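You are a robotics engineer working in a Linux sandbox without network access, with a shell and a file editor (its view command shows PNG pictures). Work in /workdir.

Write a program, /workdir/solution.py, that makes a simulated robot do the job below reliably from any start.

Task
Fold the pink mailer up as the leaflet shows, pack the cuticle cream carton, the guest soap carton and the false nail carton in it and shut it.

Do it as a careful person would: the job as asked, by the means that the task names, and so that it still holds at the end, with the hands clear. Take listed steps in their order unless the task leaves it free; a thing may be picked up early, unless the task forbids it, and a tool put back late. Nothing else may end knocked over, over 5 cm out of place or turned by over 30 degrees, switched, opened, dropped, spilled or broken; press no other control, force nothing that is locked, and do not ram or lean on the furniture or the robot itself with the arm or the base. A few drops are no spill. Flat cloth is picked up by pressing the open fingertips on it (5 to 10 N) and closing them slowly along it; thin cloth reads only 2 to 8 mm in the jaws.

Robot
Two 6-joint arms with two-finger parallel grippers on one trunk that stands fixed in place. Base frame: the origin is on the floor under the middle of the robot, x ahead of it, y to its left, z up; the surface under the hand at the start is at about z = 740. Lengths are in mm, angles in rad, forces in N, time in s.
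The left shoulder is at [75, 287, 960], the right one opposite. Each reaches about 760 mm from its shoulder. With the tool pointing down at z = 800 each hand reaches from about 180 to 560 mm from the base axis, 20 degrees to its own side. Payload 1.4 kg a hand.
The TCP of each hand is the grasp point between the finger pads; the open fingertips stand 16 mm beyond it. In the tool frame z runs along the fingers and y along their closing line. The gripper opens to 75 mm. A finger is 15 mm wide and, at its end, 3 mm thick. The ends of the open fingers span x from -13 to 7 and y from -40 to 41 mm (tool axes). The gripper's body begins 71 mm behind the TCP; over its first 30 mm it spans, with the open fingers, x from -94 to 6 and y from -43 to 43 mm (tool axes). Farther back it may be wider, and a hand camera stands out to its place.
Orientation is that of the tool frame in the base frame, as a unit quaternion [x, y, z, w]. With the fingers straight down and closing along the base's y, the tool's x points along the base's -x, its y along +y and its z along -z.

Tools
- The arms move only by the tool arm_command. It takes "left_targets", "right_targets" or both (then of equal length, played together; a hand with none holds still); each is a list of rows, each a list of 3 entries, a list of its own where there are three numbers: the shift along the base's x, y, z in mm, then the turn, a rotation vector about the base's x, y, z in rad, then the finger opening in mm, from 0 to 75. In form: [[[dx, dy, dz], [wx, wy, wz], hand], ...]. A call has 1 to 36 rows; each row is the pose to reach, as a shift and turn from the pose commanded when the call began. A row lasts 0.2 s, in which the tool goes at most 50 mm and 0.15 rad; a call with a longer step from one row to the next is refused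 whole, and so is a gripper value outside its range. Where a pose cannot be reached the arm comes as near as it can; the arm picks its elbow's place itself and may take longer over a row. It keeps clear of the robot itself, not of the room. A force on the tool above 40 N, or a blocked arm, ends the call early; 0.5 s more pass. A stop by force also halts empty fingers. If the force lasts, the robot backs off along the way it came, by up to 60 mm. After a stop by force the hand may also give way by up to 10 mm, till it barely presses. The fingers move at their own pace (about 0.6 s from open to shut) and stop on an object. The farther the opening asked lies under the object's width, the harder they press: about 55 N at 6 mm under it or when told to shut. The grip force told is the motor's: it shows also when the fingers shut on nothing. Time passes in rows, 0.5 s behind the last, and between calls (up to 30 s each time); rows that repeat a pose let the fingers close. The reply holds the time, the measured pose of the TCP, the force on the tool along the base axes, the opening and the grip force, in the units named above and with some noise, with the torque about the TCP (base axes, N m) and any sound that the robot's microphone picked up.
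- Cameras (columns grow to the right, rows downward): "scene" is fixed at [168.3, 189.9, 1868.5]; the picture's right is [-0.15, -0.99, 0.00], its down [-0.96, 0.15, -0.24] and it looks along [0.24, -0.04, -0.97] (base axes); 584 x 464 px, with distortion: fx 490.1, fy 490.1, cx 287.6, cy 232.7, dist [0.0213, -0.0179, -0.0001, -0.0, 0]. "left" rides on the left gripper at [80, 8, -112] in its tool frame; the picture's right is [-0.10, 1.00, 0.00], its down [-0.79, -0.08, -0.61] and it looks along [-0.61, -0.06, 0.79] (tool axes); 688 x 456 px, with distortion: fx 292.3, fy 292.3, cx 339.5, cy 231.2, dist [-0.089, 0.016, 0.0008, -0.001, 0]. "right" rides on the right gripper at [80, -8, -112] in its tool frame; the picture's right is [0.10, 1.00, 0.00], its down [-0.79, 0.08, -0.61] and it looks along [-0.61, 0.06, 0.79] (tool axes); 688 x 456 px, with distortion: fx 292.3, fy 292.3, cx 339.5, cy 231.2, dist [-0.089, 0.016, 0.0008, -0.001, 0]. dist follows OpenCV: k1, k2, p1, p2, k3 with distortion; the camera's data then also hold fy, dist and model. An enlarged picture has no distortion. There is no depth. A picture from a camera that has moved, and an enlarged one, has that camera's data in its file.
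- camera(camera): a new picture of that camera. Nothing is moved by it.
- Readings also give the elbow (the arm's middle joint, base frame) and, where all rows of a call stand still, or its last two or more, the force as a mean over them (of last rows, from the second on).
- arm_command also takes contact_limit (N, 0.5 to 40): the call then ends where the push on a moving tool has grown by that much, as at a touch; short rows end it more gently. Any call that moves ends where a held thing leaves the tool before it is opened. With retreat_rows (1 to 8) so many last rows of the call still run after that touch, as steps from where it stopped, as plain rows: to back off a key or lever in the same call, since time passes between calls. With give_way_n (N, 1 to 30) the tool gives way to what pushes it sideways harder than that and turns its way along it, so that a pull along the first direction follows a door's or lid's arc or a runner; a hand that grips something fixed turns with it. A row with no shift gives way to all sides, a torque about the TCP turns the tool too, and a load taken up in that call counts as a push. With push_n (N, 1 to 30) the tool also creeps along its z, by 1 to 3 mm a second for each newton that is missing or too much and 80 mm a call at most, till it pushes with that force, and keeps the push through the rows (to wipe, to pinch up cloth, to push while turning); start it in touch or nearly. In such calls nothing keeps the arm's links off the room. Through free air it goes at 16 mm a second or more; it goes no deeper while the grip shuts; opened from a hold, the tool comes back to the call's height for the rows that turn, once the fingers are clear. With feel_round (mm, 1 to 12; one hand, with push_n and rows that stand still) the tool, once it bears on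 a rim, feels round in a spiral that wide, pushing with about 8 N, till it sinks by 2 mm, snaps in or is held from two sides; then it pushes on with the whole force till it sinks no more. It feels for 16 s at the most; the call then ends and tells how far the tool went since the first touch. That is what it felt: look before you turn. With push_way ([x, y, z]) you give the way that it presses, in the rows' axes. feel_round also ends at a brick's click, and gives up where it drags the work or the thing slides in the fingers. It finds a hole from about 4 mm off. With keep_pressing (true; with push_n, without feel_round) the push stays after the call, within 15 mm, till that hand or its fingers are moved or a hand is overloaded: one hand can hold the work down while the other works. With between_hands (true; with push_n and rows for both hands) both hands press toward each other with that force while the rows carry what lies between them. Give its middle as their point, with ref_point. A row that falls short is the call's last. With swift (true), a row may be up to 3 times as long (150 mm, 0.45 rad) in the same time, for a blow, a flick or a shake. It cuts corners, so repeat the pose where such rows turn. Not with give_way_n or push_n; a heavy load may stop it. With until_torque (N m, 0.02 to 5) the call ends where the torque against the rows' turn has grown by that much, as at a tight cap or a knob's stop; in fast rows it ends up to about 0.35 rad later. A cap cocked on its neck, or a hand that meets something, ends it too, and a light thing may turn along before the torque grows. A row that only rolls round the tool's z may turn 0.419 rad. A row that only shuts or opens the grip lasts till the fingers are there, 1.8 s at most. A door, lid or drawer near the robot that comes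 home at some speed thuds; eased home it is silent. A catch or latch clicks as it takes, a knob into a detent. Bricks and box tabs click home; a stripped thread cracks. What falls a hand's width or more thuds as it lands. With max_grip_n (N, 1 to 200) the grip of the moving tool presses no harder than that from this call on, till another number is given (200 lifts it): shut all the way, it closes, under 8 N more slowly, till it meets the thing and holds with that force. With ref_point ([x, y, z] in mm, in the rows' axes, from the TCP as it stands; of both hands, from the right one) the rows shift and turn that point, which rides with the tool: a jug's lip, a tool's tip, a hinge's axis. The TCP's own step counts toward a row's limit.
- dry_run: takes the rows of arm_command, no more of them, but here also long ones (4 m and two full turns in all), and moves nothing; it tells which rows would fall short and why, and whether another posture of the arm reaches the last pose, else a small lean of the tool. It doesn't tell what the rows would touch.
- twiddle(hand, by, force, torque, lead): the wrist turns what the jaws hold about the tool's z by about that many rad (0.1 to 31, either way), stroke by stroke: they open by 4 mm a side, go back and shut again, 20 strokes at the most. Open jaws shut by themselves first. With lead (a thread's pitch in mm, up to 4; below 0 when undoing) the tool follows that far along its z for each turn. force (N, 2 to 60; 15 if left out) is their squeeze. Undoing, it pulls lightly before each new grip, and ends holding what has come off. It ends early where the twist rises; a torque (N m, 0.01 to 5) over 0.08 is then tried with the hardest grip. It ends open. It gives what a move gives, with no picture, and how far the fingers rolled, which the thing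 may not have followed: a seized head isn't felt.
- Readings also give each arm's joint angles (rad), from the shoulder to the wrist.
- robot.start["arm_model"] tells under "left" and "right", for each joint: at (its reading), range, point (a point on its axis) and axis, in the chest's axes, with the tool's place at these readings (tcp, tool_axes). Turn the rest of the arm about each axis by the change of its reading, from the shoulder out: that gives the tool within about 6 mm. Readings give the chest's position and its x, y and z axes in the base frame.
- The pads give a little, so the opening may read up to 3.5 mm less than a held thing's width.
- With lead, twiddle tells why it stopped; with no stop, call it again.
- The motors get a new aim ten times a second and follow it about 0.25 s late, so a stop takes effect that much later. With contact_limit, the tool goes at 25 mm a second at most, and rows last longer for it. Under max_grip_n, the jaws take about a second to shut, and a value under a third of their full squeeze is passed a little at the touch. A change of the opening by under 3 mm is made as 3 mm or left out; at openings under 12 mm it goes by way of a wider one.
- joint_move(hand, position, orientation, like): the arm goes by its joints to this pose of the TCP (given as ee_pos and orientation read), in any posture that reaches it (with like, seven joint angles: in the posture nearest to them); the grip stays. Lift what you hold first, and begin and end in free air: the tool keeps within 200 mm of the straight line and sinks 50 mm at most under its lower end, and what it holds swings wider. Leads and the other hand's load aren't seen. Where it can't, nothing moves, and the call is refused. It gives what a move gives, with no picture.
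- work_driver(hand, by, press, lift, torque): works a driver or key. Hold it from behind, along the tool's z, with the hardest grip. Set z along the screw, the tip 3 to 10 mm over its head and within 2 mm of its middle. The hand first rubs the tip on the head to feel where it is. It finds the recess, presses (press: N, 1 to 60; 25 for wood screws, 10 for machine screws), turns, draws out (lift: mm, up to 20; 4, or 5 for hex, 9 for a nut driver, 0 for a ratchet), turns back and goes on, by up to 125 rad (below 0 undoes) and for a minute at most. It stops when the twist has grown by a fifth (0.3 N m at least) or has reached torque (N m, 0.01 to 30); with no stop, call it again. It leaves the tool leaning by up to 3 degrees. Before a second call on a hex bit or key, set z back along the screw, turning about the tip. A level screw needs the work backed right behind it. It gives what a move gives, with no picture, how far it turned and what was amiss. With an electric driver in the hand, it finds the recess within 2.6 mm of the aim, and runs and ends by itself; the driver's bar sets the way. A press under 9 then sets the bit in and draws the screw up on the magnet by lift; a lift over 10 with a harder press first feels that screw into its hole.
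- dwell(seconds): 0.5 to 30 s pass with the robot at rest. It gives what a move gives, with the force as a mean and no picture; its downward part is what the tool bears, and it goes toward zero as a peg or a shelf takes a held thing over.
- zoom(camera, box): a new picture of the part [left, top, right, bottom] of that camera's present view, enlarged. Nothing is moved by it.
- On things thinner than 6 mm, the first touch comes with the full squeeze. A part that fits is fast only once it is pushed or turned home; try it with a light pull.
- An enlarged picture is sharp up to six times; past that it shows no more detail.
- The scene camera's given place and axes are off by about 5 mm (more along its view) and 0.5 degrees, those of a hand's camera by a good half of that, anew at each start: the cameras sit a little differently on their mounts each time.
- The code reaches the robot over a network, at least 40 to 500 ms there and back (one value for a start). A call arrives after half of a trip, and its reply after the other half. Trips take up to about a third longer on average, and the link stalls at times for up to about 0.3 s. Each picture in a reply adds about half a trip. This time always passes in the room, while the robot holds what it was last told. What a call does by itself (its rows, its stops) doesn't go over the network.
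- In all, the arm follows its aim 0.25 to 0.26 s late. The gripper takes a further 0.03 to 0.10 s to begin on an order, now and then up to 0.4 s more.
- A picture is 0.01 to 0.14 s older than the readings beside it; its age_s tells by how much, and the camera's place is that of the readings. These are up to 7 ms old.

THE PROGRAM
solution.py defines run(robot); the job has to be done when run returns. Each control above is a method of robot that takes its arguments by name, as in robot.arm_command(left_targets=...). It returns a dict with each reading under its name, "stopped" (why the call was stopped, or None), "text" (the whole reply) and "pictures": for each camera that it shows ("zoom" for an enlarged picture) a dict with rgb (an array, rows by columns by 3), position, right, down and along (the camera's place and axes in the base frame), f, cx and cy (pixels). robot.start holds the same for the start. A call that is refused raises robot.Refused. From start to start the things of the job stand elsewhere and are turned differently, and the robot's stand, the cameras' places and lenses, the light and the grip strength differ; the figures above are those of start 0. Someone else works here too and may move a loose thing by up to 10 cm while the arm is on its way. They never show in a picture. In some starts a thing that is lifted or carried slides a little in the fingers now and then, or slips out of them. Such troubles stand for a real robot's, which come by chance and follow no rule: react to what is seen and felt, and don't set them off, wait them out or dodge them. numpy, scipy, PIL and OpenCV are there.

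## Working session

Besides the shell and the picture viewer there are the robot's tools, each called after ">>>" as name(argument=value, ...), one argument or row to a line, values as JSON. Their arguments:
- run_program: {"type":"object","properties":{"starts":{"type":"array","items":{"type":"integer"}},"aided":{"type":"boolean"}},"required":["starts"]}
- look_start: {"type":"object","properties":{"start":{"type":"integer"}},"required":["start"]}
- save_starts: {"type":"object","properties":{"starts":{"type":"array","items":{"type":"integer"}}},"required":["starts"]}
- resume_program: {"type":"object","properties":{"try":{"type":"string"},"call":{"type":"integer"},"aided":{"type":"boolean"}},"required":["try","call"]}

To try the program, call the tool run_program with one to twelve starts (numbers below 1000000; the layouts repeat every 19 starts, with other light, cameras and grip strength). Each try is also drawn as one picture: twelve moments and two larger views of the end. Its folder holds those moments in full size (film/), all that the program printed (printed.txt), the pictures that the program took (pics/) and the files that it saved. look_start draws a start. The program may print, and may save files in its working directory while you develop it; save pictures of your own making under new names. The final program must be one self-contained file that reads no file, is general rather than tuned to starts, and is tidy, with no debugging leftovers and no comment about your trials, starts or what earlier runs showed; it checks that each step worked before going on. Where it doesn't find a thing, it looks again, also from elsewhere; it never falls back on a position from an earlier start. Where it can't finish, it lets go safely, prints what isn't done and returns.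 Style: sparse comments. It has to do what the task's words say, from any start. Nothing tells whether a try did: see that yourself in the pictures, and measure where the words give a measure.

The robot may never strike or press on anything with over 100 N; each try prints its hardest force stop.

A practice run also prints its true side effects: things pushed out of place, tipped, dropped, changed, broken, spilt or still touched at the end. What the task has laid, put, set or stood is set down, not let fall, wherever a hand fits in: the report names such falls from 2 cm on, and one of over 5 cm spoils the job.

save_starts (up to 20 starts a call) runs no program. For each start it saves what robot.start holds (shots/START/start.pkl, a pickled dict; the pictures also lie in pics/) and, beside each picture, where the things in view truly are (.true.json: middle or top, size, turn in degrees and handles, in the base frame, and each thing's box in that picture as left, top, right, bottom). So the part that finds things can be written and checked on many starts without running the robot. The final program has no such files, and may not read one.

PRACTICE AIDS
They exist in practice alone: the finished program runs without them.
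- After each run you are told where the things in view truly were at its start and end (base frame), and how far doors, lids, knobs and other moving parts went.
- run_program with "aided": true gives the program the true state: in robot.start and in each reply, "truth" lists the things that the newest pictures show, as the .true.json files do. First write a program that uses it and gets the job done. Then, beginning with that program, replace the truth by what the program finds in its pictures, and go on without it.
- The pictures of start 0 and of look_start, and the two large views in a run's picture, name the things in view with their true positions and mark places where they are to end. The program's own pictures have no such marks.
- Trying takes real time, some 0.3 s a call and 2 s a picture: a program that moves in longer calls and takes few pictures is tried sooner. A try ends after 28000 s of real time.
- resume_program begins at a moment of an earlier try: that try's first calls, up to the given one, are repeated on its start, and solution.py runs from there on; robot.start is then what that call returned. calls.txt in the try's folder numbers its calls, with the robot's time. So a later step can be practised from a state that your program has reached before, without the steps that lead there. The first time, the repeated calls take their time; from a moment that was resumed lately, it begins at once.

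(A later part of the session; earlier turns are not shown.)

```bash
cd /workdir; cat dev/c8_job.py
```

```text
class Job(Bench):
    """Each step names its next action from what was last seen, or None once it is done."""

    def __init__(self, robot):
        super().__init__(robot)
        self.steps = [('measuring the mailer', 'next_measure'),
                      ('standing up the back wall', 'next_back'),
                      ('standing up the front wall', 'next_front'),
                      ('folding the left side', 'next_side', 1),
                      ('folding the right side', 'next_side', -1),
                      *((f'packing the {carton.name}', 'next_pack', i) for i, carton in enumerate(self.cartons)),
                      ('folding the wings and shutting the lid', 'next_shut')]
        self.tries, self.attempt = {}, 0
        self.measured, self.locked, self.closed = False, set(), False

    def work(self):
        self.arms.swing({hand.arm: [hand.home] for hand in (self.left, self.right)})
        while self.steps:
            self.advance()

    def advance(self):
        _, choice, *arguments = self.steps[0]
        action = getattr(self, choice)(*arguments)
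        if not action:
            return self.steps.pop(0)
        self.attempt = self.tries[action] = self.tries.get(action, -1) + 1
        if self.attempt > 5:
            raise Failed(f'{action[0].__name__.replace("_", " ")} has failed six times')
        try:
            action[0](*action[1:])
        except Failed as trouble:
            print(f'Trying again: {trouble}.')
            self.recover()

    def clear(self):
        """Lets go of everything and takes both hands away."""
        for hand in sorted((self.left, self.right), key=lambda hand: hand.holding):
            for step in (hand.free if hand.holding else hand.back_out, hand.park):
                try:
                    step()
                except Failed:
                    hand.pinching = False

    def recover(self):
        self.clear()
        if self.measured:
            loose = [name for name in BLANK.index if self.spread(name)]
            self.doubt(12, **dict.fromkeys(loose, 15))
            for hand in (self.left, self.right):
                try:
                    self.survey(hand)
                    hand.park()
                except Failed:
                    self.clear()

    def next_measure(self):
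        return None if self.measured else (self.measure,)

    def measure(self):
        self.forget()
        if not self.find():
            raise Failed('the flat mailer cannot be found')
        self.find_cartons()
        self.calibrate(self.left, [((30, 0, 200), (0, 0, 0)), ((30, 30, 110), (-50, 10, 0)),
                                   ((20, 0, 100), (40, 10, 0)), ((30, -60, 80), (-20, 10, 30))])
        self.lay(self.flat_site(), 7, 3)
        self.calibrate(self.left, [((60, 0, 90), (0, 25, -25)), ((30, -60, 80), (-20, 10, 30)),
                                   ((-30, 0, 70), (-80, 0, 20)), ((0, 60, 70), (70, 0, -20)),
                                   ((80, 0, 70), (-10, 20, 0)), ((10, 70, 80), (-15, 25, -48)),
                                   ((100, 95, 55), (4, 13, -58)), ((135, 115, 45), (4, 13, -58))])
        self.calibrate(self.right, [((20, -150, 150), (60, 15, 0)), ((20, -90, 100), (30, 20, 25)),
                                    ((0, -80, 100), (100, 28, -20)), ((20, -20, 90), (70, 42, 0)),
                                    ((0, -120, 70), (0, 5, 30)), ((20, -60, 80), (135, 15, -38)),
                                    ((10, -90, 80), (15, 28, 50))])
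        self.freeze()
        self.measured = True

    def flat_site(self):
        return self.site(self.left, 351, 260, -15, 238)

    def hold_flap(self):
        self.lay(self.flat_site())
        self.right.hold(Pose((0, -187, BOARD), aimed(90, 35), 75), 24)
        self.fix(floor=0)

    def next_back(self):
        if self['back'] < 20:
            return (self.peel_front if self['front'] < 8 else self.tip_floor),
        if self['back'] < 83:
            return (self.swing_back if self['back'] < 58 else self.force_back),

    def peel_front(self):
        self.lay(self.flat_site(), 10)
        with self.folding(self.left, 6, dict(front=13)):
            peel(self.left, Arc((-51.5, 40), -X, 62.1), 1, (20, 36), 8, 10)

    def tip_floor(self):
        """Creases the back wall by lifting the floor against it, for the lid's far edge is out of reach."""
        self.lay(self.flat_site())
        self.right.hold(Pose((97, -55, BOARD), aimed(100, 42)), 24)
        self.expect(1, floor=self['back'])
        arc, down = Arc((51.5, -45), -X, 162, 380), Arc((51.5, -60), -X, 55)
        start = max(4.5, np.degrees(np.arcsin((self.on('front', -113.6, 0)[2] - BOARD / 2) / arc.radius)))
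        with self.folding(self.left, 10, dict(back=32, floor=0), 8, front=5, lid=1):
            sweep(self.left, arc, 1, start, 88, 22, ((0, 60), (3, 10)), ((20, 50), (75, 14)), 3 + self.attempt / 2, 12)
            self.left.move(self.left.goal.but(Y * 60 + UP * 50))
            self.left.park()
            self.right.leave(UP * 70)
            self.right.move(*(Pose(down.at(a, 0, 0), aimed(90, 40)) for a in (70, 45, 30, 15, 8)), speed=12)
            self.right.leave(UP * 40)

    def swing_back(self):
        self.hold_flap()
        with self.folding(self.left, 10, dict(back=68), lid=4, wingL=3, bearL=5, bearR=5):
            sweep(self.left, Arc((51.5, 100), X, 149, 280), -1, self['back'] + 0.6 * self['lid'], 142, 65,
                  ((30, 90), (0, 5)), ((40, 80), (75, 30)), 1.5, 20, 13)

    def force_back(self):
        """The fingertip bends the back wall over while the gripper's body bears the lid along."""
        def pose(angle, newtons):
            tip = arc.at(max(angle, 122), 0, 4)
            if angle < 122:
                tip[0] = max(51.5 + (tip[2] + up) / np.tan(np.radians(angle)) + half
                             for up, half in ((0, 4), (89, 54), (160, 48)))
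            return Pose(tip, aimed(90, -10), force=arc.way(angle + 90) * newtons)

        self.hold_flap()
        hand, arc, start = self.left, Arc((51.5, 15), X, 52), min(self['back'], 76)
        with self.folding(hand, 8, dict(back=90, bearL=-38, bearR=-38), 4, lid=3, wingL=2, flap=2):
            hand.approach(pose(start - 4, 0).but(Y * 170))
            hand.move(pose(start - 4, 0))
            hand.move(*(pose(a, 3 * ramp(a, start, 122)) for a in np.linspace(start, 122, 10)), speed=12)
            overbend(hand, pose, ((140, 8), (150, 14), (157, 18), (162, 20), (166, 20), (169, 20)))
            hand.leave(vec(10, 0, 50), vec(10, 180, 50), speed=35)

    def next_front(self):
        if self['front'] < 83:
            return (self.peel_front if self['front'] < 7 else self.force_front),

    def force_front(self):
        def pose(angle, newtons):
            return Pose(arc.at(angle, 11), arc.aimed(1, np.interp(angle, (80, 140), (10, 26))), 28, 1,
                        arc.way(angle + 90) * newtons)

        self.hold_flap()
        hand, arc = self.left, Arc((-51.5, -48), -X, 62.1, 300)
        with self.folding(hand, 8, dict(front=88, fearL=-35, fearR=-35), 4, back=4, lid=2, flap=4):
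            sweep(hand, arc, 1, self['front'], 142, 142, ((20, 90, 140), (3, 12, 26)), ((30, 70), (75, 28)), 3.9, 11)
            overbend(hand, pose, ((150, 8), (156, 12), (161, 14), (165, 14), (168, 14)))
            hand.leave(UP * 50 - X * 8)

    def steady(self, s, site=(355, 235, 15), lean=0):
        """Has one hand hold the mailer for work on a side; gives the other hand."""
        if s < 0:
            self.carry(self.site(self.right, *site, 238))
            return self.right
        self.lay(self.flat_site(), 30, 8)
        self.right.hold(Pose((-15, -54, BOARD), aimed(90, 39)), 27)
        self.right.move(self.right.goal.but(R=aimed(90, 39, lean)), speed=3)
        self.right.bear()
        self.doubt(back=3, front=1)
        return self.left

    def next_side(self, s):
        outer, top, inner = (self[name + SIDE[s]] for name in ('outer', 'top', 'inner'))
        if s in self.locked:
            return None
        if outer > 8:
            return (self.lock_side if outer > 30 else self.raise_side), s
        for wall in ('back', 'front')[::s]:
            if self[wall[0] + 'ear' + SIDE[s]] < (79 if s > 0 else 74):
                return self.tuck_ear, s, wall
        if s > 0 and self['front'] < 85.5:
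            return self.right_front,
        if s > 0 and self['back'] < 85.5:
            return self.right_back,
        return (self.peel_side if inner + top < 5 else self.raise_side), s

    def tuck_ear(self, s, wall):
        """Pushes an ear in from behind, nearly flat against its wall, so that it springs back square."""
        ear, end = wall[0] + 'ear' + SIDE[s], 1 if wall == 'back' else -1

        def aim(angle):
            if wall == 'back':
                return rz(s * 30 * ramp(angle, 60, 150)) @ turn(-s * X, 56) @ aimed(0, 23)
            if s > 0:
                return aimed(90, -30, 13 * ramp(angle, 120, 165))
            return aimed(*vec(-30, 22, 48) + ramp(angle, 40, 150) * vec(13, -22, 12))

        def pose(angle, share):
            def at(z):
                return self.on(ear, end * 71, s * (85 + np.interp(angle, (0, 40, 120, 160), (37, 33, 33, 36))), z,
                               **{wall: lean - 4 * ramp(angle, 100, 160), ear: angle})
            tip = at(-6.5)
            if angle < 0:
                tip[1] = s * max(s * tip[1], 108)
            return Pose(tip, aim(angle), force=(at(1) - at(0)) * 2.6 * share)

        hand = self.steady(s, (355, 235, 15) if wall == 'back' else (398, 225, 28), 11.5 * end)
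        lean, start, out = min(self[wall], 89) - 2, min(self[ear] - 19, 10), s * Y * 40
        first = pose(start, 0).but(X * end * 16)
        with self.folding(hand, 12, {ear: 88}, 2, **{wall: 5}):
            hand.approach(first.but(out * 1.2 + UP * 30))
            hand.move(first.but(out * 0.8), first.but(out * 0.4), first, first, speed=15)
            hand.settle()
            hand.track([pose(a, ramp(a, start + 14, start + 28)) for a in (*np.linspace(start, 164, 22), 164, 164)], 8)
            hand.move(*(pose(a, ramp(a, 90, 170)) for a in np.linspace(164, 70, 8)), pose(70, 0).but(out * 1.5),
                      speed=10)

    def right_front(self):
        hand, first = self.steady(1), Pose((-85, 50, 52), aimed(90, -15))
        with self.folding(hand, 4, dict(front=88), 1):
            hand.approach(first.but(UP * 40))
            hand.move(first, first)
            hand.settle()
            hand.track([first.but(X * (d + 1.5 * self.attempt), force=X) for d in (18, 23, 25.5, 25.5)], 6, 1, 10)
            hand.move(first, first.but(Y * 40 + UP * 30), speed=12)

    def right_back(self):
        hand, first = self.steady(1), Pose((98, 108, 105), aimed(0, 15, -40))
        with self.folding(hand, 4, dict(back=88), 1, lid=1, wingL=2):
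            hand.approach(first.but(Y * 70 + UP * 40))
            hand.move(first, first)
            hand.settle()
            hand.track([first.but(-X * (d + 2.5 * self.attempt)) for d in (13, 20, 25, 25)], 6, 1, 10)
            hand.move(first.but(-X * 15), first.but(vec(-15, 70, 40)), speed=8)

    def peel_side(self, s):
        hand = self.steady(s)
        with self.folding(hand, 5, {'inner' + SIDE[s]: 9}, 2):
            peel(hand, Arc((-20 if s > 0 else -12, s * 153), s * Y, 65.4), s, (22, 31), 4, 7, 22 if s > 0 else 28)

    def raise_side(self, s):
        hand, names = self.steady(s), [name + SIDE[s] for name in ('outer', 'top', 'inner')]
        with self.folding(hand, 6, dict(zip(names, (41, 2, 11))), 2):
            lift_side(hand, s, max(self[names[0]], 0), np.clip(self[names[1]] + self[names[2]], 6, 20))

    def lock_side(self, s):
        hand, names = self.steady(s), [name + SIDE[s] for name in ('outer', 'top', 'inner')]
        clicks = self.arms.clicks
        with self.folding(hand, 4, dict(zip(names, (90, 94, 86))), 2, front=2, back=2):
            if self[names[0]] < 80:
                roll_side(hand, s, *(self[name] for name in names))
                self.seen[[3 + BLANK.index[name] for name in names]] = 52, 45, 58
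            else:
                hand.approach(side_pose(s, (80, 85), 0, 29, 0))
            seat_side(hand, s)
        if (self.arms.clicks > clicks or self.attempt > 1) and self[names[0]] > 84:
            self.locked.add(s)
            self.fix(**dict(zip(names, (90, 94.5, 85.5))), **{end + 'ear' + SIDE[s]: 89.5 for end in 'fb'})

    def box_site(self):
        return self.site(self.right, 345, 145, -10, 115)

    def packed(self, carton):
        return (abs(self.local(carton.p)[:2]) < (44, 66)).all()

    def next_pack(self, i):
        return None if self.packed(self.cartons[i]) else (self.pack, i)

    def grasp(self, carton):
        """A pose with the open fingers astride a lying carton."""
        tip = carton.p - UP * (carton.size[2] / 2 - 4.5)
        poses = [self.unplaced(Pose(tip, aimed(bearing(carton.R[:, 0]) + flip, ahead), carton.size[1:].max() + 16))
                 for ahead in (20, 12, 4) for flip in (0, 180)]
        for pose in poses:
            placed = self.right.placed(pose)
            if self.right.reaches(pose, pose.but(UP * 45)) and Room(self.right).gaps(
                    self.right.arm.joints(placed), pose.grip)[[0, 2]].min() > -3:
                return self.unplaced(placed).resting()
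        raise Failed(f'the {carton.name} cannot be grasped where it lies')

    def pick(self, carton):
        """Takes the carton up; gives its place and axes in the tool frame."""
        hand = self.right
        for again in range(4):
            hand.go(self.grasp(carton).but(UP * 45))
            hand.settle()
            before = carton.p
            if not carton.locate(self.view('right')) and again < 2:
                self.seek(carton)
            elif norm(carton.p - before) < 15:
                break
        else:
            raise Failed(f'the {carton.name} does not stay in its place')
        pose = self.grasp(carton)
        hand.move(pose.but(UP * 25), pose.but(UP * 25))
        hand.settle()
        hand.move(pose, pose, speed=10)
        hand.move(*[pose.but(grip=0)] * 8, max_grip_n=10)
        if abs(hand.arm.opening - carton.size[2]) < abs(hand.arm.opening - carton.size[1]):
            carton.size[1:] = carton.size[:0:-1].copy()
        if abs(hand.arm.opening + 1 - carton.size[1]) > 5:
            raise Failed(f'the grasp has missed the {carton.name}')
        at = hand.arm.now()
        hand.move(pose.but(UP * 40, grip=0), speed=20)
        along = unit(np.cross(at.R[:, 1], UP))
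        axes = np.c_[along, at.R[:, 1], np.cross(along, at.R[:, 1])]
        return (carton.p - at.tip) @ at.R * (1, 0, 1), at.R.T @ axes

    def pack(self, i):
        hand, carton = self.right, self.cartons[i]
        if self.off(self.box_site(), 25, 8):
            self.carry(self.box_site())
        self.left.park()
        try:
            p, R = self.pick(carton)
            spot = Pose((-4, 0, 85), aimed(90, 20))
            hand.go(spot, load=True)
            hand.settle()
            view, at = self.look(hand)[0], hand.arm.now()
            carton.p, carton.R = at.tip + at.R @ p, at.R @ R
            if hand.arm.opening < 10 or not carton.follow(view, held=True):
                raise Failed(f'the {carton.name} has slipped out')
            self.set_down(carton, spot, (carton.p - at.tip) @ at.R, at.R.T @ carton.R)
            if i == 0:
                self.shove(carton)
        except Failed:
            self.put_back(carton)
            raise
        hand.go(Pose((-25, -30, 150), aimed(90, 12), 40))
        view = self.look(hand)[0]
        if not carton.follow(view) and not carton.locate(view):
            self.seek(carton)

    def set_down(self, carton, spot, p, R):
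        """Lowers the held carton onto the floor at a spot, or onto what lies there."""
        corners = carton.corners(spot.R @ p, spot.R @ R)
        low, high = corners.min(0), corners.max(0)
        ground = BOARD
        for other in self.cartons:
            box = self.local(other.corners())
            gap = abs(box.mean(0) - spot.tip) - (np.ptp(box, axis=0) + high - low) / 2
            if other is not carton and gap[:2].max() < -4:
                ground = max(ground, box[:, 2].max())
        middle = (low + high) / 2
        down = spot.but(tip=(*(spot.tip - middle)[:2], ground + max(0.5 - low[2], 4)))
        hand = self.right
        hand.move(*[down.but(UP * (73 - ground))] * 2)
        hand.move(down.but(UP * 40), *[down.but(UP * 16)] * 2, speed=12)
        hand.settle()
        hand.move(down, down, speed=4)
        carton.p = self.point(vec(*spot.tip[:2], ground + carton.size[2] / 2))
        carton.R = rz(self.place[2] + 90)
        down = down.but(grip=carton.size[1] + 6)
        hand.move(*[down] * 4, down.but(UP * 30), speed=10)

    def shove(self, carton):
        """Slides a carton against the back wall, where the fingers cannot set it down."""
        hand, half = self.right, carton.size[1] / 2
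        first = Pose((-15 - half, 0, BOARD + 7), aimed(90, 25, 8))
        last = Pose((44 - 2 * half, 0, BOARD + 7), aimed(90, 25, -14))
        hand.move(*[hand.goal.but(grip=0)] * 2, first.but(UP * 25), first, speed=10)
        hand.track([first.toward(last, share) for share in (0.3, 0.6, 0.85, 1, 1)], 8, 1)
        hand.move(last.but(vec(-12, 0, 10)), Pose((-4, 0, 80), aimed(90, 25)), speed=20)
        carton.p = self.point(vec(49 - half, 0, BOARD + carton.size[2] / 2))

    def put_back(self, carton):
        """After a failed move, lowers a carton that is still held before letting go, and looks for it."""
        hand = self.right
        if hand.arm.goal.grip == 0 and hand.arm.opening > 10:
            at = hand.now().but(grip=0)
            try:
                hand.move(at.but(tip=(*at.tip[:2], 6)), speed=5, contact_limit=8)
            except Blocked:
                pass
            hand.move(*[hand.now().but(grip=hand.arm.opening + 8)] * 4)
        hand.leave(UP * 70)
        hand.arm.trail = []
        self.seek(carton)

    def next_shut(self):
        if self['lid'] > 72:
            return None if self.closed else (self.press_lid,)
        if self['lid'] > 15:
            return self.shut,
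        if self['wingR'] < 82:
            return self.fold_wing, -1
        if self['flap'] < 35:
            return self.fold_flap,
        return (self.fold_wing, 1) if self['wingL'] < 82 else (self.shut,)

    def hold_box(self, s):
        """Has one hand hold the box where it leaves the lid to the other; gives that one."""
        if s < 0 or self.off(self.box_site(), 25, 8):
            self.carry(self.box_site())
        if s > 0 and not self.right.pinching:
            self.left.park()
            self.right.pinch(Pose((-51.5, -5, 24), aimed(90, 25, 2), 22), 30, (0, 6))
            self.right.move(self.right.now().but(grip=0, force=(2, 0, -20)))
        return self.left if s > 0 else self.right

    def fold_wing(self, s):
        """Forks a wing, folds it and pinches it flat against the lid, so that it springs back square."""
        hand, wing, R = self.hold_box(s), 'wing' + SIDE[s], aimed(90, -47 if s > 0 else 66)

        def pose(angle):
            def at(z):
                give = (14 if s > 0 else 6) * np.interp(angle, (-10, 25, 70, 120), (0, 1, 1, 0))
                return self.on(wing, 160.7, s * 111, z, lid=self['lid'] + give, **{wing: angle})
            return Pose(at(-4.5), R, 38, 1, (at(1) - at(0)) * 4 * ramp(angle, 0, 25))

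        out = s * Y * 50
        with self.folding(hand, 10, {wing: 90}, 2, lid=5):
            hand.approach(pose(-25).but(out * 1.5 + UP * 30))
            hand.move(pose(-25).but(out), pose(-25), pose(-25), speed=15)
            hand.settle()
            for start, end in ((-10, 60), (70, 135)):
                hand.track([pose(a) for a in np.linspace(start, end, 8)], 8)
            flat = Pose(self.on('lid', 160.7, s * 45, 2), R)
            hand.move(flat.but(grip=24), *[flat] * 5, speed=5, max_grip_n=15)
            hand.move(flat.but(grip=22), flat.but(out * 0.3 - X * 8, grip=36), flat.but(out * 1.1 - X * 8, grip=38),
                      flat.but(out * 2.4, grip=38), speed=8)

    def fold_flap(self):
        """Pinches the tuck flap from the side and rolls it forward; the lid leans back as it does."""
        hand = self.hold_box(-1)

        def pose(angle, lid, grip=0, back=0, push=0.0):
            R = turn(-Y, angle + lid) @ aimed(90, 30)
            tip = self.on('flap', 246.2, -30, 0, flap=angle, lid=lid) - R[:, 2] * back
            return Pose(tip, R, grip, 0, vec(4, 0, -1) * push)

        with self.folding(hand, 8, dict(flap=59, lid=-16), 2, wingR=3):
            hand.approach(pose(self['flap'], self['lid'], 50, 45).but(-Y * 40))
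            start = vec(self['flap'], self['lid'])
            hand.move(pose(*start, 50, 45), pose(*start, 50), *[pose(*start)] * 7, speed=15, max_grip_n=25)
            hand.track([pose(a, lid, push=ramp(a, 0, 40)) for a, lid in np.linspace(start, (112, -40), 13)[1:]], 10, 3)
            hand.move(*(pose(a, lid, push=a > 70) for a, lid in np.linspace((112, -40), (62, -18), 6)),
                      *[pose(62, -18, 40)] * 3, pose(62, -18, 40, 50), speed=15)

    def shut(self):
        """With one finger on the flap and one on the lid, leads flap and wings in and presses the lid down."""
        def fork(lid, flap, share=1.0, gap=0):
            def at(panel, x, z):
                return self.on(panel, x, -10, z, lid=lid, flap=flap)
            R = turn(-Y, 34 * ramp(lid, 20, 70)) @ aimed(90, 34)
            tip, normal = at('flap', 244.2, -1.4 - 3 * ramp(flap + lid, 125, 90)), at('lid', 190, 1) - at('lid', 190, 0)
            grip = (tip - at('lid', 190, -1.4 - gap)) @ normal / (R[:, 1] @ normal)
            push = 2.8 * normal * (gap == 0) + 3 * (at('flap', 230, 1) - at('flap', 230, 0))
            return Pose(tip, R, min(grip, 75), 1, share * push)

        def press(lid, newtons):
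            def at(z):
                return self.on('lid', 184.2, -10, z, lid=lid)
            return Pose(at(-2.4), turn(-Y, 30 * ramp(lid, 76, 66)) @ aimed(90, 34), 38 + 14 * ramp(lid, 66, 72), -1,
                        (at(1) - at(0)) * newtons)

        if self.off(self.box_site(), 25, 8) and self['lid'] < 15:
            self.carry(self.box_site())
        self.left.hold(Pose((-5, 86, 66), aimed(0, 12, -33)), 22)
        hand, lid, flap = self.right, self['lid'], self['flap']
        first = fork(lid, flap, 0, 8)
        with self.folding(hand, 4, dict(lid=90, flap=90), flap=10):
            hand.approach(first.but(-first.R[:, 2] * 35))
            hand.move(first, speed=10)
            hand.track([fork(lid + k * max(-lid, 0), flap + k * (112 - flap), k, 4) for k in np.linspace(0.15, 1, 6)], 8)
            way = (10, 115), (20, 116), (30, 117), (40, 118), (50, 118), (57, 118), (62, 117), (66, 115)
            for part in (way[:3], way[3:6], way[6:]):
                hand.track([fork(*angles) for angles in part if angles[0] > lid], 8, 1)
            hand.move(press(67, 3), press(72, 3), press(76, 3), speed=5)
            hand.move(press(82, 3).resting(), press(88, 4).resting(), speed=5)
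            hand.move(press(91, 10), press(91, 10), speed=5)
            self.leave_lid()
            self.seen[[3 + BLANK.index[name] for name in ('lid', 'flap')]] = 30, 60

    def press_lid(self):
        with self.folding(self.right, 4, dict(lid=90)):
            self.right.hold(Pose((-25, -10, 72), aimed(90, 25)), 12 + 2 * self.attempt)
            self.leave_lid()

    def leave_lid(self):
        """The height of the fingertip that presses the lid tells whether that is home."""
        self.closed = self.right.now().tip[2] < 68
        self.right.leave(UP * 10, vec(0, -100, 60), speed=8)
        self.left.park()


def run(robot):
    job = Job(robot)
    try:
        job.work()
    except Failed as trouble:
        print(f'Stopped: {trouble}. Not done: {"; ".join(step[0] for step in job.steps)}.')
    job.clear()
```

```bash
cd /workdir; cat dev/c6_bench.py; cat dev/c3_world.py
```

```text
class Hand:
    """One hand, moved in the mailer's axes."""

    def __init__(self, bench, arm, home, lookouts):
        self.bench, self.arms, self.arm, self.home, self.lookouts = bench, bench.arms, arm, home, lookouts
        self.name, self.pinching = arm.name, False

    @property
    def other(self):
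        return self.bench.right if self is self.bench.left else self.bench.left

    @property
    def holding(self):
        return self.pinching or self.arm.goal.force.any()

    @property
    def goal(self):
        return self.bench.unplaced(self.arm.goal)

    def now(self, like=None):
        return self.bench.unplaced(self.arm.now(like and self.bench.placed(like)))

    def placed(self, pose):
        return self.arm.leaned(self.bench.placed(pose))

    def reaches(self, *poses):
        return self.arm.reaches(*map(self.placed, poses))

    def move(self, *poses, speed=35.0, **options):
        self.arms.move({self.arm: list(map(self.placed, poses))}, speed, **options)

    def track(self, poses, speed, every=2, limit=14):
        """Follows the poses, making up on the way for what the soft joints lose sideways."""
        extra = np.zeros(3)
        for i in range(0, len(poses), every):
            part = poses[i:i + every]
            self.move(*(pose.but(extra) for pose in part), speed=speed)
            extra += 0.7 * (part[-1].tip - self.now().tip) * (1, 1, 0)
            extra *= limit / max(limit, norm(extra))

    def settle(self):
        """Brings a hand that touches nothing onto its goal."""
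        arm = self.arm
        for _ in range(3):
            if not 1 < norm(arm.now().tip - arm.goal.tip) < 15:
                break
            arm.told = arm.chain.fk(arm.chain.ik(*arm.told) - 0.7 * (arm.joints(arm.goal) - arm.q))[:2]
            self.arms.move({arm: [arm.goal]})

    def go(self, pose, load=False):
        self.arms.swing({self.arm: Room(self, load).way(self.placed(pose))})

    def approach(self, pose):
        """Goes to a pose short of the mailer and looks that the mailer is still there."""
        self.free()
        if not self.other.holding:
            self.other.park()
        for _ in range(3):
            self.go(pose)
            self.bench.look(self)
            if norm(self.now().tip - pose.tip) < 15:
                self.move(pose, pose)
                return self.settle()
        raise Failed('the mailer does not stay in its place')

    def land(self, pose, newtons):
        """Sets the fingertips down where the pose says and presses."""
        self.move(pose.but(UP * 8), pose.but(UP * 8))
        self.settle()
        free = max(self.arm.felt[2], 0)
        self.move(pose.but(UP * 2), pose, speed=3)
        for _ in range(10):
            if self.arm.felt[2] > free + 6:
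                tip = self.now(pose.but(force=-UP * self.arm.felt[2])).tip
                return self.move(pose.but(tip=tip, force=-UP * newtons))
            self.move(self.goal.but(-UP * 1.5))
        raise Failed(f'the {self.name} hand finds nothing to press on')

    def insist(self, way, **options):
        """Pushes on along a way until the fingertip has got as far as its goal."""
        target = self.goal.tip
        for _ in range(3):
            short = (target - self.now().tip) @ way
            if short > 1:
                self.move(self.goal.but(way * min(short, 8)), **options)

    def bear(self):
        """Makes the push that is felt as hard as the one that is meant."""
        for _ in range(3):
            excess = norm(self.arm.felt) - norm(self.goal.force)
            if not -5 < excess < 3:
                self.move(self.goal.but(UP * np.clip(excess / 6, -1.2, 2)))

    def hold(self, pose, newtons):
        """Holds the mailer down with the fingertips."""
        pose = pose.resting()
        if not self.holding or norm(self.goal.tip - pose.tip) > 25:
            self.approach(pose.but(UP * 45))
            self.land(pose, newtons)
        self.bear()

    def pinch(self, pose, newtons, openings):
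        """Takes a wall between the fingers from above."""
        self.approach(pose.but(UP * 50))
        self.move(pose, speed=10)
        self.settle()
        self.pinching = True
        self.move(*[pose.but(grip=0)] * 6, max_grip_n=newtons)
        if not openings[0] <= self.arm.opening <= openings[1]:
            raise Failed(f'the {self.name} hand has missed the wall')

    def leave(self, *shifts, speed=20, **changes):
        """Eases off whatever the fingers touch and draws back by the shifts."""
        at = self.now()
        self.move(at, *(at.but(shift, **changes) for shift in shifts), speed=speed)
        self.arm.relax()

    def free(self):
        if self.pinching:
            self.move(self.now().but(grip=0), *[self.now().but(grip=34)] * 3)
            self.pinching = False
            self.leave(vec(-5, 0, 15), vec(-12, 0, 46), vec(-40, 0, 52))
        elif self.holding:
            self.leave(UP * 45)

    def back_out(self):
        """Returns to free air the way it came."""
        trail = [pose.but(force=(0, 0, 0), squeeze=0) for pose in self.arm.trail[::-1]]
        if trail and not self.pinching:
            self.arms.move({self.arm: trail[:-1:2] + trail[-1:]}, 20)
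            self.arm.let_rest()
            self.arm.trail = []

    def park(self):
        self.free()
        if norm(self.arm.goal.tip - self.home.tip) > 40:
            self.go(self.bench.unplaced(self.home))


class Bench(World):
    """The two hands at the table, with the mailer and the cartons."""

    def __init__(self, robot):
        super().__init__(robot)
        self.left = Hand(self, self.arms.left, Pose((230, 600, 930), aimed(60), 75),
                         [Pose((-55, 90, 125), aimed(-10, 15)), Pose((-10, 190, 110), aimed(-45, 10)),
                          Pose((-50, -10, 170), aimed(10, 10))])
        self.right = Hand(self, self.arms.right, Pose((290, -420, 930), aimed(-25), 75),
                          [Pose((-45, -100, 120), aimed(40, 20)), Pose((10, -160, 100), aimed(85, 20)),
                           Pose((-70, -40, 150), aimed(30, 30))])
        self.cartons = [Carton('cuticle cream carton', 'green', (90, 26, 18)),
                        Carton('guest soap carton', 'orange', (56, 36, 17)),
                        Carton('false nail carton', 'purple', (75, 34, 16))]
        self.tray = np.zeros((0, 3))

    def placed(self, pose):
        Z = rz(self.place[2])
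        return pose.but(tip=self.point(pose.tip), R=Z @ pose.R, force=Z @ pose.force)

    def unplaced(self, pose):
        Z = rz(-self.place[2])
        return pose.but(tip=self.local(pose.tip), R=Z @ pose.R, force=Z @ pose.force)

    def from_above(self):
        return self.view('scene', self.point(vec(40, 0, 40)), 260)

    def look(self, *hands):
        """Brings the estimate up to date; where the mailer is not as thought, looks for it afresh."""
        views = [self.view(hand.name) for hand in hands] + [self.from_above()]
        if not self.observe(views):
            self.doubt(15, **{name: 12 for name in BLANK.index if self.spread(name)})
            if not self.observe(views) and not (self.find() and self.observe(views)):
                raise Failed('the mailer cannot be made out')
        for hand in hands:
            hand.arm.goal = hand.arm.now()
        return views

    def survey(self, hand, *names):
        """Looks from one place after another until these hinges are known."""
        seen, spin = False, rz(np.clip(wrap(self.place[2]), -35, 35) - self.place[2])
        for pose in hand.lookouts:
            if seen and all(self.spread(name) < 4 for name in names):
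                break
            pose = pose.but(tip=spin @ pose.tip, R=spin @ pose.R)
            placed = hand.placed(pose)
            if hand.arm.reaches(placed) and (Room(hand).gaps(hand.arm.joints(placed), 0) > (10, 10, 10, 35)).all():
                try:
                    hand.go(pose)
                    seen = self.look(hand)
                except Failed:
                    hand.back_out()
        if not seen:
            hand.park()
            self.look()

    @contextmanager
    def folding(self, hand, spread, expected, mm=3, **disturbed):
        """Round a stroke: its hinges are looked at afterwards, between where they were and where they should be."""
        try:
            yield
        except Failed:
            self.seen[[3 + BLANK.index[name] for name in expected]] = list(expected.values())
            raise
        self.expect(spread, **expected)
        self.doubt(mm, **disturbed)
        self.survey(hand, *list(expected)[:2])

    def calibrate(self, hand, stations):
        """Learns an arm's errors from pictures of the flat mailer."""
        hand.other.park()
        for shift, angles in stations:
            pose = self.unplaced(Pose(self.point(0 * X) + shift, aimed(*angles)))
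            if hand.reaches(pose):
                hand.go(pose)
                hand.move(pose)
                self.observe([self.view(hand.name)], search=False)
                hand.arm.goal = hand.arm.now()
        hand.park()
        if not self.observe([self.from_above()], search=False):
            raise Failed('the mailer was moved while it was measured')

    def seek(self, carton):
        """Finds a carton that is not where it was last seen."""
        near = vec(400, -150, TABLE) if carton.p is None else carton.p
        self.right.park()
        if carton.locate(self.view('scene', near, 330)):
            return
        for x, y in ((270, -250), (400, -130), (430, -330), (270, -70), (330, 150)):
            self.right.go(self.unplaced(Pose((x, y, TABLE + 230), aimed(bearing((x - 60, y + 300))), 75)))
            if carton.locate(self.view('right')) or carton.locate(self.view('scene', near, 330)):
                return
        raise Failed(f'the {carton.name} cannot be found')

    def find_cartons(self):
        """The cartons lie in a row across the middle of their tray, which tells where that is."""
        for carton in self.cartons:
            self.seek(carton)
        middle = np.median([carton.p for carton in self.cartons], axis=0)
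        R = min(self.cartons, key=lambda carton: norm(carton.p - middle)).R
        self.tray = middle + np.array(list(product((-80, 0, 80), (-100, 0, 100), (0,)))) @ R.T

    def site(self, hand, x, y, yaw, gap):
        """A place as that hand's arm reads it, shifted to the left until the tray is this far to its right."""
        q = hand.arm.chain.ik(vec(x, y, TABLE), DOWN)
        x, y, _ = (x, y, 0) + hand.arm.true(q)[0] - hand.arm.chain.fk(q)[0]
        points = (self.tray - (x, y, 0)) @ rz(yaw)
        need = points[:, 1] + gap - np.maximum(abs(points[:, 0]) - 60, 0)
        return vec(x, y + np.clip(need.max() / heading(yaw)[0], 0, 70), yaw)

    def off(self, site, mm, degrees):
        return norm(site[:2] - self.place[:2]) > mm or abs(wrap(site[2] - self.place[2])) > degrees

    def outward(self, hand, p):
        """A hand that faces away from its shoulder."""
        return aimed(bearing(self.point(p) - hand.arm.chain.foot) - self.place[2])

    def drag(self, shift):
        """Slides the mailer over the table under a fingertip."""
        hand, spot = self.left, vec(-14, 0, BOARD)
        on = Pose(spot, aimed(90) if self['back'] > 45 else self.outward(hand, spot))
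        hand.approach(on.but(UP * 80 if self['front'] > 45 else UP * 40))
        hand.land(on, 7)
        shift = rz(-self.place[2]) @ np.r_[shift, 0]
        pull, push = hand.goal.but(force=unit(shift) * 4 - UP * 7), dict(push_n=7, push_way=[0, 0, -1])
        hand.move(pull, pull.but(shift), speed=12, **push)
        hand.insist(unit(shift), **push)
        moved = hand.now().tip - pull.tip
        hand.leave(UP * 80)
        self.place[:2] = self.point(moved)[:2]
        self.doubt(8)

    def swivel(self, degrees, middle):
        """Turns the mailer by pushing an edge that lies flat, so that its middle stays near a place."""
        hand, s = self.left, np.sign(degrees)
        centre, options = X * 50, []
        for panel, edge, way in (('innerL', vec(s * 46, 200, 0), -s * X), ('innerR', vec(-s * 46, -200, 0), s * X),
                                 ('flap', vec(240, -s * 72, 0), s * Y)):
            lever = edge - centre - way * ((edge - centre) @ way)
            pivot = centre - lever * (125 / norm(lever)) ** 2
            for share in (1, 0.6, 0.3):
                path = [Pose(pivot + rz(a) @ (edge - 6 * way - pivot), self.outward(hand, edge),
                             force=2.5 * (rz(a) @ way - UP)) for a in np.linspace(0, share * degrees, 8)]
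                drift = norm(self.point(pivot + rz(share * degrees) @ (centre - pivot))[:2] - middle)
                if (self.on(panel, *edge)[2] < 4 and hand.reaches(*path)
                        and all(self.point(pose.tip)[0] > 280 for pose in path)):
                    lean = max(norm(log(hand.placed(pose).R @ self.placed(pose).R.T)) for pose in path)
                    options.append((drift + 200 * (lean - share), share * degrees, pivot, way, path))
        if not options:
            raise Failed('no edge of the mailer can be pushed')
        _, degrees, pivot, way, path = min(options, key=lambda option: option[0])
        on = path[0].but(-10 * way, force=(0, 0, 0))
        hand.approach(on.but(UP * 40))
        hand.land(on, 3)
        hand.move(*(pose.but(UP * hand.goal.tip[2]) for pose in path), speed=8, push_n=3, push_way=[0, 0, -1])
        hand.leave(UP * 70 - rz(degrees) @ way * 10)
        self.place[:] = *self.point(pivot - rz(degrees) @ pivot)[:2], self.place[2] + degrees
        self.doubt(12)

    def lay(self, site, mm=22, degrees=6):
        """Brings the mailer to a site by pushing and dragging it."""
        for _ in range(14):
            if not self.off(site, mm, degrees):
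                return
            mm, degrees = 7, 3
            self.right.park()
            angle = wrap(site[2] - self.place[2])
            middle = site[:2] + heading(site[2])[:2] * 50 + (vec(10, 50) if abs(angle) > 25 else 0)
            away = middle - self.point(X * 50)[:2]
            if abs(angle) > degrees and norm(away) < 70:
                self.swivel(np.clip(angle, -40, 40), middle)
            else:
                self.drag(away if abs(angle) > degrees else site[:2] - self.place[:2])
            self.survey(self.left)
        raise Failed('the mailer cannot be brought within reach')

    def carry(self, site):
        """Has the left hand hold the mailer at a site by its finished wall, or by the front once the wing is over that."""
        hand = self.left
        for _ in range(4):
            if not hand.pinching and self['wingL'] > 30:
                hand.pinch(Pose((-51.5, 5, 24), aimed(-90, 20, -2), 22), 30, (0, 6))
            elif not hand.pinching:
                hand.pinch(Pose((-27, 85, 34), aimed(0, 18), 34), 25, (6, 13))
            at, far, opening = hand.now().but(grip=0), self.off(site, 12, 4), hand.arm.opening
            if far:
                self.right.park()
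                hand.move(at, at.but(UP * 12), speed=12)
                self.place[:] = site
                hand.move(at.but(UP * 12), speed=12)
                hand.land(at.but(UP * 3), 20)
                self.doubt(5)
            elif not hand.goal.force.any():
                hand.move(at.but(force=-UP * 20), speed=3)
            hand.bear()
            if not far:
                return
            if hand.arm.opening < opening - 1.5:
                hand.free()
                self.doubt(25)
            self.look()
        raise Failed('the mailer cannot be carried to its place')


class World:
    """What is known of the mailer and of the cameras' errors, as one Gaussian estimate."""

    SLOTS = {'place': slice(0, 3), 'angles': slice(3, 20), 'scene': slice(20, 26),
             'left': slice(26, 47), 'right': slice(47, 68)}

    def __init__(self, robot):
        self.arms = Arms(robot)
        self.whites = {camera: white_of(picture) for camera, picture in robot.start['pictures'].items()}
        self.overview = View(robot.start['pictures']['scene'], self.whites['scene'])
        self.x = np.zeros(68)
        self.place, self.angles = self.x[self.SLOTS['place']], self.x[self.SLOTS['angles']]
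        for arm in self.arms.both:
            arm.error = self.x[self.SLOTS[arm.name]]
        self.forget()

    def forget(self):
        self.x[:] = 0
        self.C = np.diag(np.r_[np.zeros(20), np.radians([0.5] * 3), [6] * 3, Arm.SPREAD, Arm.SPREAD] ** 2)
        self.seen = self.x[:20].copy()
        self.jitter = np.r_[np.radians([0.12] * 3), [0.5] * 3]

    def freeze(self):
        """Ends the calibration; what it has missed counts as noise from here on."""
        self.C[20:], self.C[:, 20:] = 0, 0
        self.jitter = self.jitter * 2
        for arm in self.arms.both:
            arm.chain.limits[2, 0] = Chain.STRAIGHT - arm.chain.bend - 0.01 * min(arm.error[20], 0)

    def __getitem__(self, name):
        return self.angles[BLANK.index[name]]

    def spread(self, name):
        return np.sqrt(np.diag(self.C)[3 + BLANK.index[name]])

    def point(self, p):
        """From the mailer's axes, z above the table, to the base frame."""
        return vec(*self.place[:2], TABLE) + rz(self.place[2]) @ p

    def local(self, p):
        return (p - vec(*self.place[:2], TABLE)) @ rz(self.place[2])

    def frames(self, state=None):
        state = self.x[:20] if state is None else state
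        R, t = BLANK.frames(state[3:])
        return rz(state[2]) @ R, t @ rz(state[2]).T + (state[0], state[1], TABLE)

    def on(self, panel, x, y, z=0.0, **angles):
        """A point of a panel, given as it lies flat, in the mailer's axes with some hinges at other angles."""
        R, t = BLANK.frames([angles.get(name, self[name]) for name in BLANK.index])
        return R[BLANK.index[panel]] @ (x, y, z) + t[BLANK.index[panel]]

    def expect(self, spread, **angles):
        for name, angle in angles.items():
            self.angles[BLANK.index[name]] = angle
        self.doubt(**dict.fromkeys(angles, spread))

    def doubt(self, mm=0.0, **angles):
        """Forgets what a push may have changed."""
        self.C[range(3), range(3)] += vec(mm, mm, mm / 2) ** 2
        for name, spread in angles.items():
            i = 3 + BLANK.index[name]
            self.C[i, i] += spread ** 2

    def fix(self, **angles):
        """Sets hinges that can no longer move."""
        for name, angle in angles.items():
            i = 3 + BLANK.index[name]
            self.x[i] = self.seen[i] = angle
            self.C[i], self.C[:, i] = 0, 0

    def view(self, camera, centre=None, radius=0):
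        """A new picture; of the scene camera, an enlarged one round a point if that is given."""
        if centre is None:
            picture = self.arms.call('camera', camera=camera)['pictures'][camera]
        else:
            whole = self.overview
            half = np.minimum(whole.f[0] * radius / norm(centre - whole.p) * vec(1.26, 1), whole.size / 2)
            middle = np.clip(whole.project(centre), half, whole.size - half)
            box = [int(v) for v in (*middle - half, *middle + half)]
            picture = self.arms.call('zoom', camera=camera, box=box)['pictures']['zoom']
        view = View(picture, self.whites[camera])
        view.camera, view.told = camera, (view.p, view.R)
        self.aim(view)
        view.hide(*self.obstructions(camera))
        return view

    def obstructions(self, camera):
        """Balls for the arms that a camera does not ride on."""
        balls = []
        for arm in self.arms.both:
            if arm.name != camera:
                _, _, (_, shoulder, elbow, wrist, *_), axes = arm.chain.fk(arm.q)
                crook = elbow + np.cross(unit(wrist - elbow), axes[2]) * 55
                balls += [spheres(arm, arm.q, arm.opening),
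                          (np.r_[np.linspace(shoulder, elbow, 8), np.linspace(crook, wrist, 8)], np.full(16, 55))]
        return map(np.concatenate, zip(*balls))

    def aim(self, view, jitter=np.zeros(6)):
        """Puts the view's camera where it truly is; gives the twists of the errors behind that."""
        twists = np.zeros((len(self.x) + 6, 6))
        slot = self.SLOTS[view.camera]
        if view.camera == 'scene':
            p, R = view.told[0] + self.x[slot][3:], rv(self.x[slot][:3]) @ view.told[1]
            about = vec(*self.place[:2], TABLE)
            twists[slot] = np.block([[np.eye(3), np.cross(p, np.eye(3))], [np.zeros((3, 3)), np.eye(3)]])
        else:
            arm = getattr(self.arms, view.camera)
            p, R = arm.eye(*view.told)
            twists[slot], about = arm.twists(p, R), arm.p
        twists[-6:] = np.block([[np.eye(3), np.cross(about, np.eye(3))], [np.zeros((3, 3)), np.eye(3)]])
        view.p, view.R = about + rv(jitter[:3]) @ (p - about) + jitter[3:], rv(jitter[:3]) @ R
        return twists

    def search(self, views):
        """Tries out the values of whatever is in doubt and keeps those that explain the pictures best."""
        state, prior = self.x[:20], self.x[:20].copy()
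        spread = np.sqrt(np.diag(self.C)[:20]) + 1e-3
        steps = np.diag(np.r_[3, 3, 1.5, [4] * 17])
        loose = [i for i in range(20) if spread[i] > 0.7 * steps[i, i]]

        def scan(step, counts):
            tried = [s for s in state + np.outer(counts, step) if (abs(s[3:] - 35) < 100).all()] or [state]
            scores = vec(*(sum(view.agreement(*self.frames(s)) for view in views)
                           - 1.5 * np.log1p(((s - prior) / spread) ** 2).sum() for s in tried))
            state[:] = tried[scores.argmax()]
            odds = np.exp(scores - scores.max())
            return np.sqrt(odds @ (tried - state) ** 2 / odds.sum())

        def sweep(i, reach):
            n = int(np.ceil(min(reach * spread[i], 140) / steps[i, i]))
            return scan(steps[i], range(-n, n + 1))[i]

        change = np.r_[0, 0, 0, (self.seen - prior)[3:]]
        if abs(change).max() > 8:
            scan(change, np.linspace(0, 1, int(abs(change).max() / 6) + 2))
        for i in loose:
            sweep(i, 3)
        for i, j in enumerate(BLANK.parent[1:], 1):
            if i + 3 in loose and j + 3 in loose and BLANK.axis[i] @ BLANK.axis[j]:
                scan(steps[j + 3] - steps[i + 3] * (BLANK.axis[i] @ BLANK.axis[j]), range(-3, 4))
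        for i in loose:
            left = np.hypot(sweep(i, 2), 0.8 * steps[i, i])
            scan(steps[i] / 3, (-1, 0, 1))
            if left < spread[i]:
                self.C[i], self.C[:, i] = 0, 0
                self.C[i, i] = left ** 2

    def slopes(self, view, twists, R, t, own, points, across):
        """How far each edge point moves across its edge in the picture for each unknown."""
        uv = view.project(points)
        pull = np.stack([((view.project(points + step) - uv) * across).sum(1) for step in np.eye(3)], 1)
        wrench = np.c_[np.cross(points, pull), pull]
        J = -wrench @ twists.T
        axes = np.radians(np.r_[[UP], np.einsum('nij,nj->ni', R, BLANK.axis)])
        pivots = np.r_[t[:1], np.einsum('nij,nj->ni', R, BLANK.pivot) + t]
        J[:, :2] = pull[:, :2]
        J[:, 2:20] = wrench @ np.c_[axes, np.cross(pivots, axes)].T
        J[:, 3:20] *= BLANK.chain[own]
        return J

    def fit(self, views):
        """Moves the estimate onto the edges seen; gives for each panel how many were predicted and how many found."""
        n, count = len(self.x), len(views)
        prior = np.r_[self.x, np.zeros(6 * count)]
        C0 = np.diag(np.r_[np.zeros(n), np.tile(self.jitter, count) ** 2])
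        C0[:n, :n] = self.C
        x = prior
        for shrink in (1, 0.7, 0.45, 0.3, 0.2, 0.1, 0, 0):
            R, t = self.frames()
            parts = []
            for k, view in enumerate(views):
                slot = slice(n + 6 * k, n + 6 * k + 6)
                twists = self.aim(view, x[slot])
                *rim, plain = view.rim(R, t)
                own, points, uv, across, _ = (v[plain] for v in rim)
                if len(own):
                    J = np.pad(self.slopes(view, twists, R, t, own, points, across), ((0, 0), (0, 6 * count - 6)))
                    J[:, n:] = np.roll(J[:, n:], 6 * k, 1)
                    reach = np.clip(3 * shrink * np.sqrt((J @ C0 * J).sum(1)), 3, 40)
                    parts.append((own, J, reach, view.edges(uv, across, reach.max())))
            if not parts:
                return np.zeros((2, len(R)))
            own, J, reach, miss = map(np.concatenate, zip(*parts))
            found = abs(miss) < reach
            J, left, scale = J[found], miss[found], reach[found] / 5
            target = left + J @ (x - prior)
            for _ in range(4):
                weight = 1 / (1 + (left / scale) ** 2) / (1.5 * scale) ** 2
                C = np.linalg.solve(np.eye(len(x)) + C0 @ (J.T * weight) @ J, C0)
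                x = prior + C @ (J.T @ (weight * target))
                left = target - J @ (x - prior)
            self.x[:] = x[:n]
        free = np.diag(self.C) > 0
        self.C = (C + C.T)[:n, :n] / 2 * np.outer(free, free)
        return [np.bincount(panel, minlength=len(R)) for panel in (own, own[found][abs(left) < 1.3])]

    def observe(self, views, search=True):
        """Takes the pictures in, unless the mailer in them is too unlike the estimate.

        Where a panel's edges are missing, it is looked for farther afield.
        """
        def state():
            return self.x.copy(), self.C.copy(), [(view.p, view.R) for view in views]

        def restore(x, C, eyes):
            self.x[:], self.C = x, C.copy()
            for view, eye in zip(views, eyes):
                view.p, view.R = eye

        before = best = state()
        most, astray = 0, []
        for _ in range(2):
            self.doubt(**{name: 12 if i in astray else 3 * (BLANK.parent[i] != 0) for name, i in BLANK.index.items()
                          if self.spread(name) and BLANK.chain[astray, i].any()})
            if search:
                self.search(views)
            predicted, found = self.fit(views)
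            if found.sum() > max(0.45 * (predicted.sum() + 10), most + 4):
                most, best = found.sum(), state()
            restore(*before)
            astray = np.flatnonzero((found < 0.35 * predicted - 2) & (np.diag(self.C)[3:20] > 0))
            if not (search and len(astray)):
                break
        restore(*best)
        if most:
            self.seen = self.x[:20].copy()
        return most > 0

    def find(self):
        """Looks for the mailer, folded as far as it is, anywhere on the table."""
        view, cell = self.view('scene'), 4.0
        x, y = np.meshgrid(np.arange(-200, 1100, cell), np.arange(-700, 1000, cell))
        uv = view.project(np.stack([x, y, np.full_like(x, TABLE)], -1))
        evidence = view.sample(view.evidence, uv / 2) * np.float32(view.inside(uv))
        centre, span = (self.place[:2], 76) if self.place.any() else (vec(380, 200), 180)
        best = []
        for yaw in self.place[2] + np.arange(-span, span, 4):
            R, t = self.frames(np.r_[centre, yaw, self.angles])
            rays = BLANK.corners @ R.transpose(0, 2, 1) + t[:, None] - view.p
            shadow = (view.p + rays * (TABLE - view.p[2]) / rays[..., 2:])[..., :2] - centre
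            shape = np.zeros((161, 161), np.float32)
            for poly in np.int32(shadow / cell + 80.5):
                cv2.fillConvexPoly(shape, poly, 1)
            _, score, _, (i, j) = cv2.minMaxLoc(cv2.matchTemplate(evidence, shape, cv2.TM_CCORR))
            best.append((score, score / shape.sum(), x[j + 80, i + 80], y[j + 80, i + 80], yaw))
        _, share, *place = max(best)
        if share < 0.3:
            return False
        self.place[:] = place
        self.C[:3], self.C[:, :3] = 0, 0
        self.doubt(8)
        return self.observe([self.view('scene', self.point(vec(50, 0, 30)), 300)])
```

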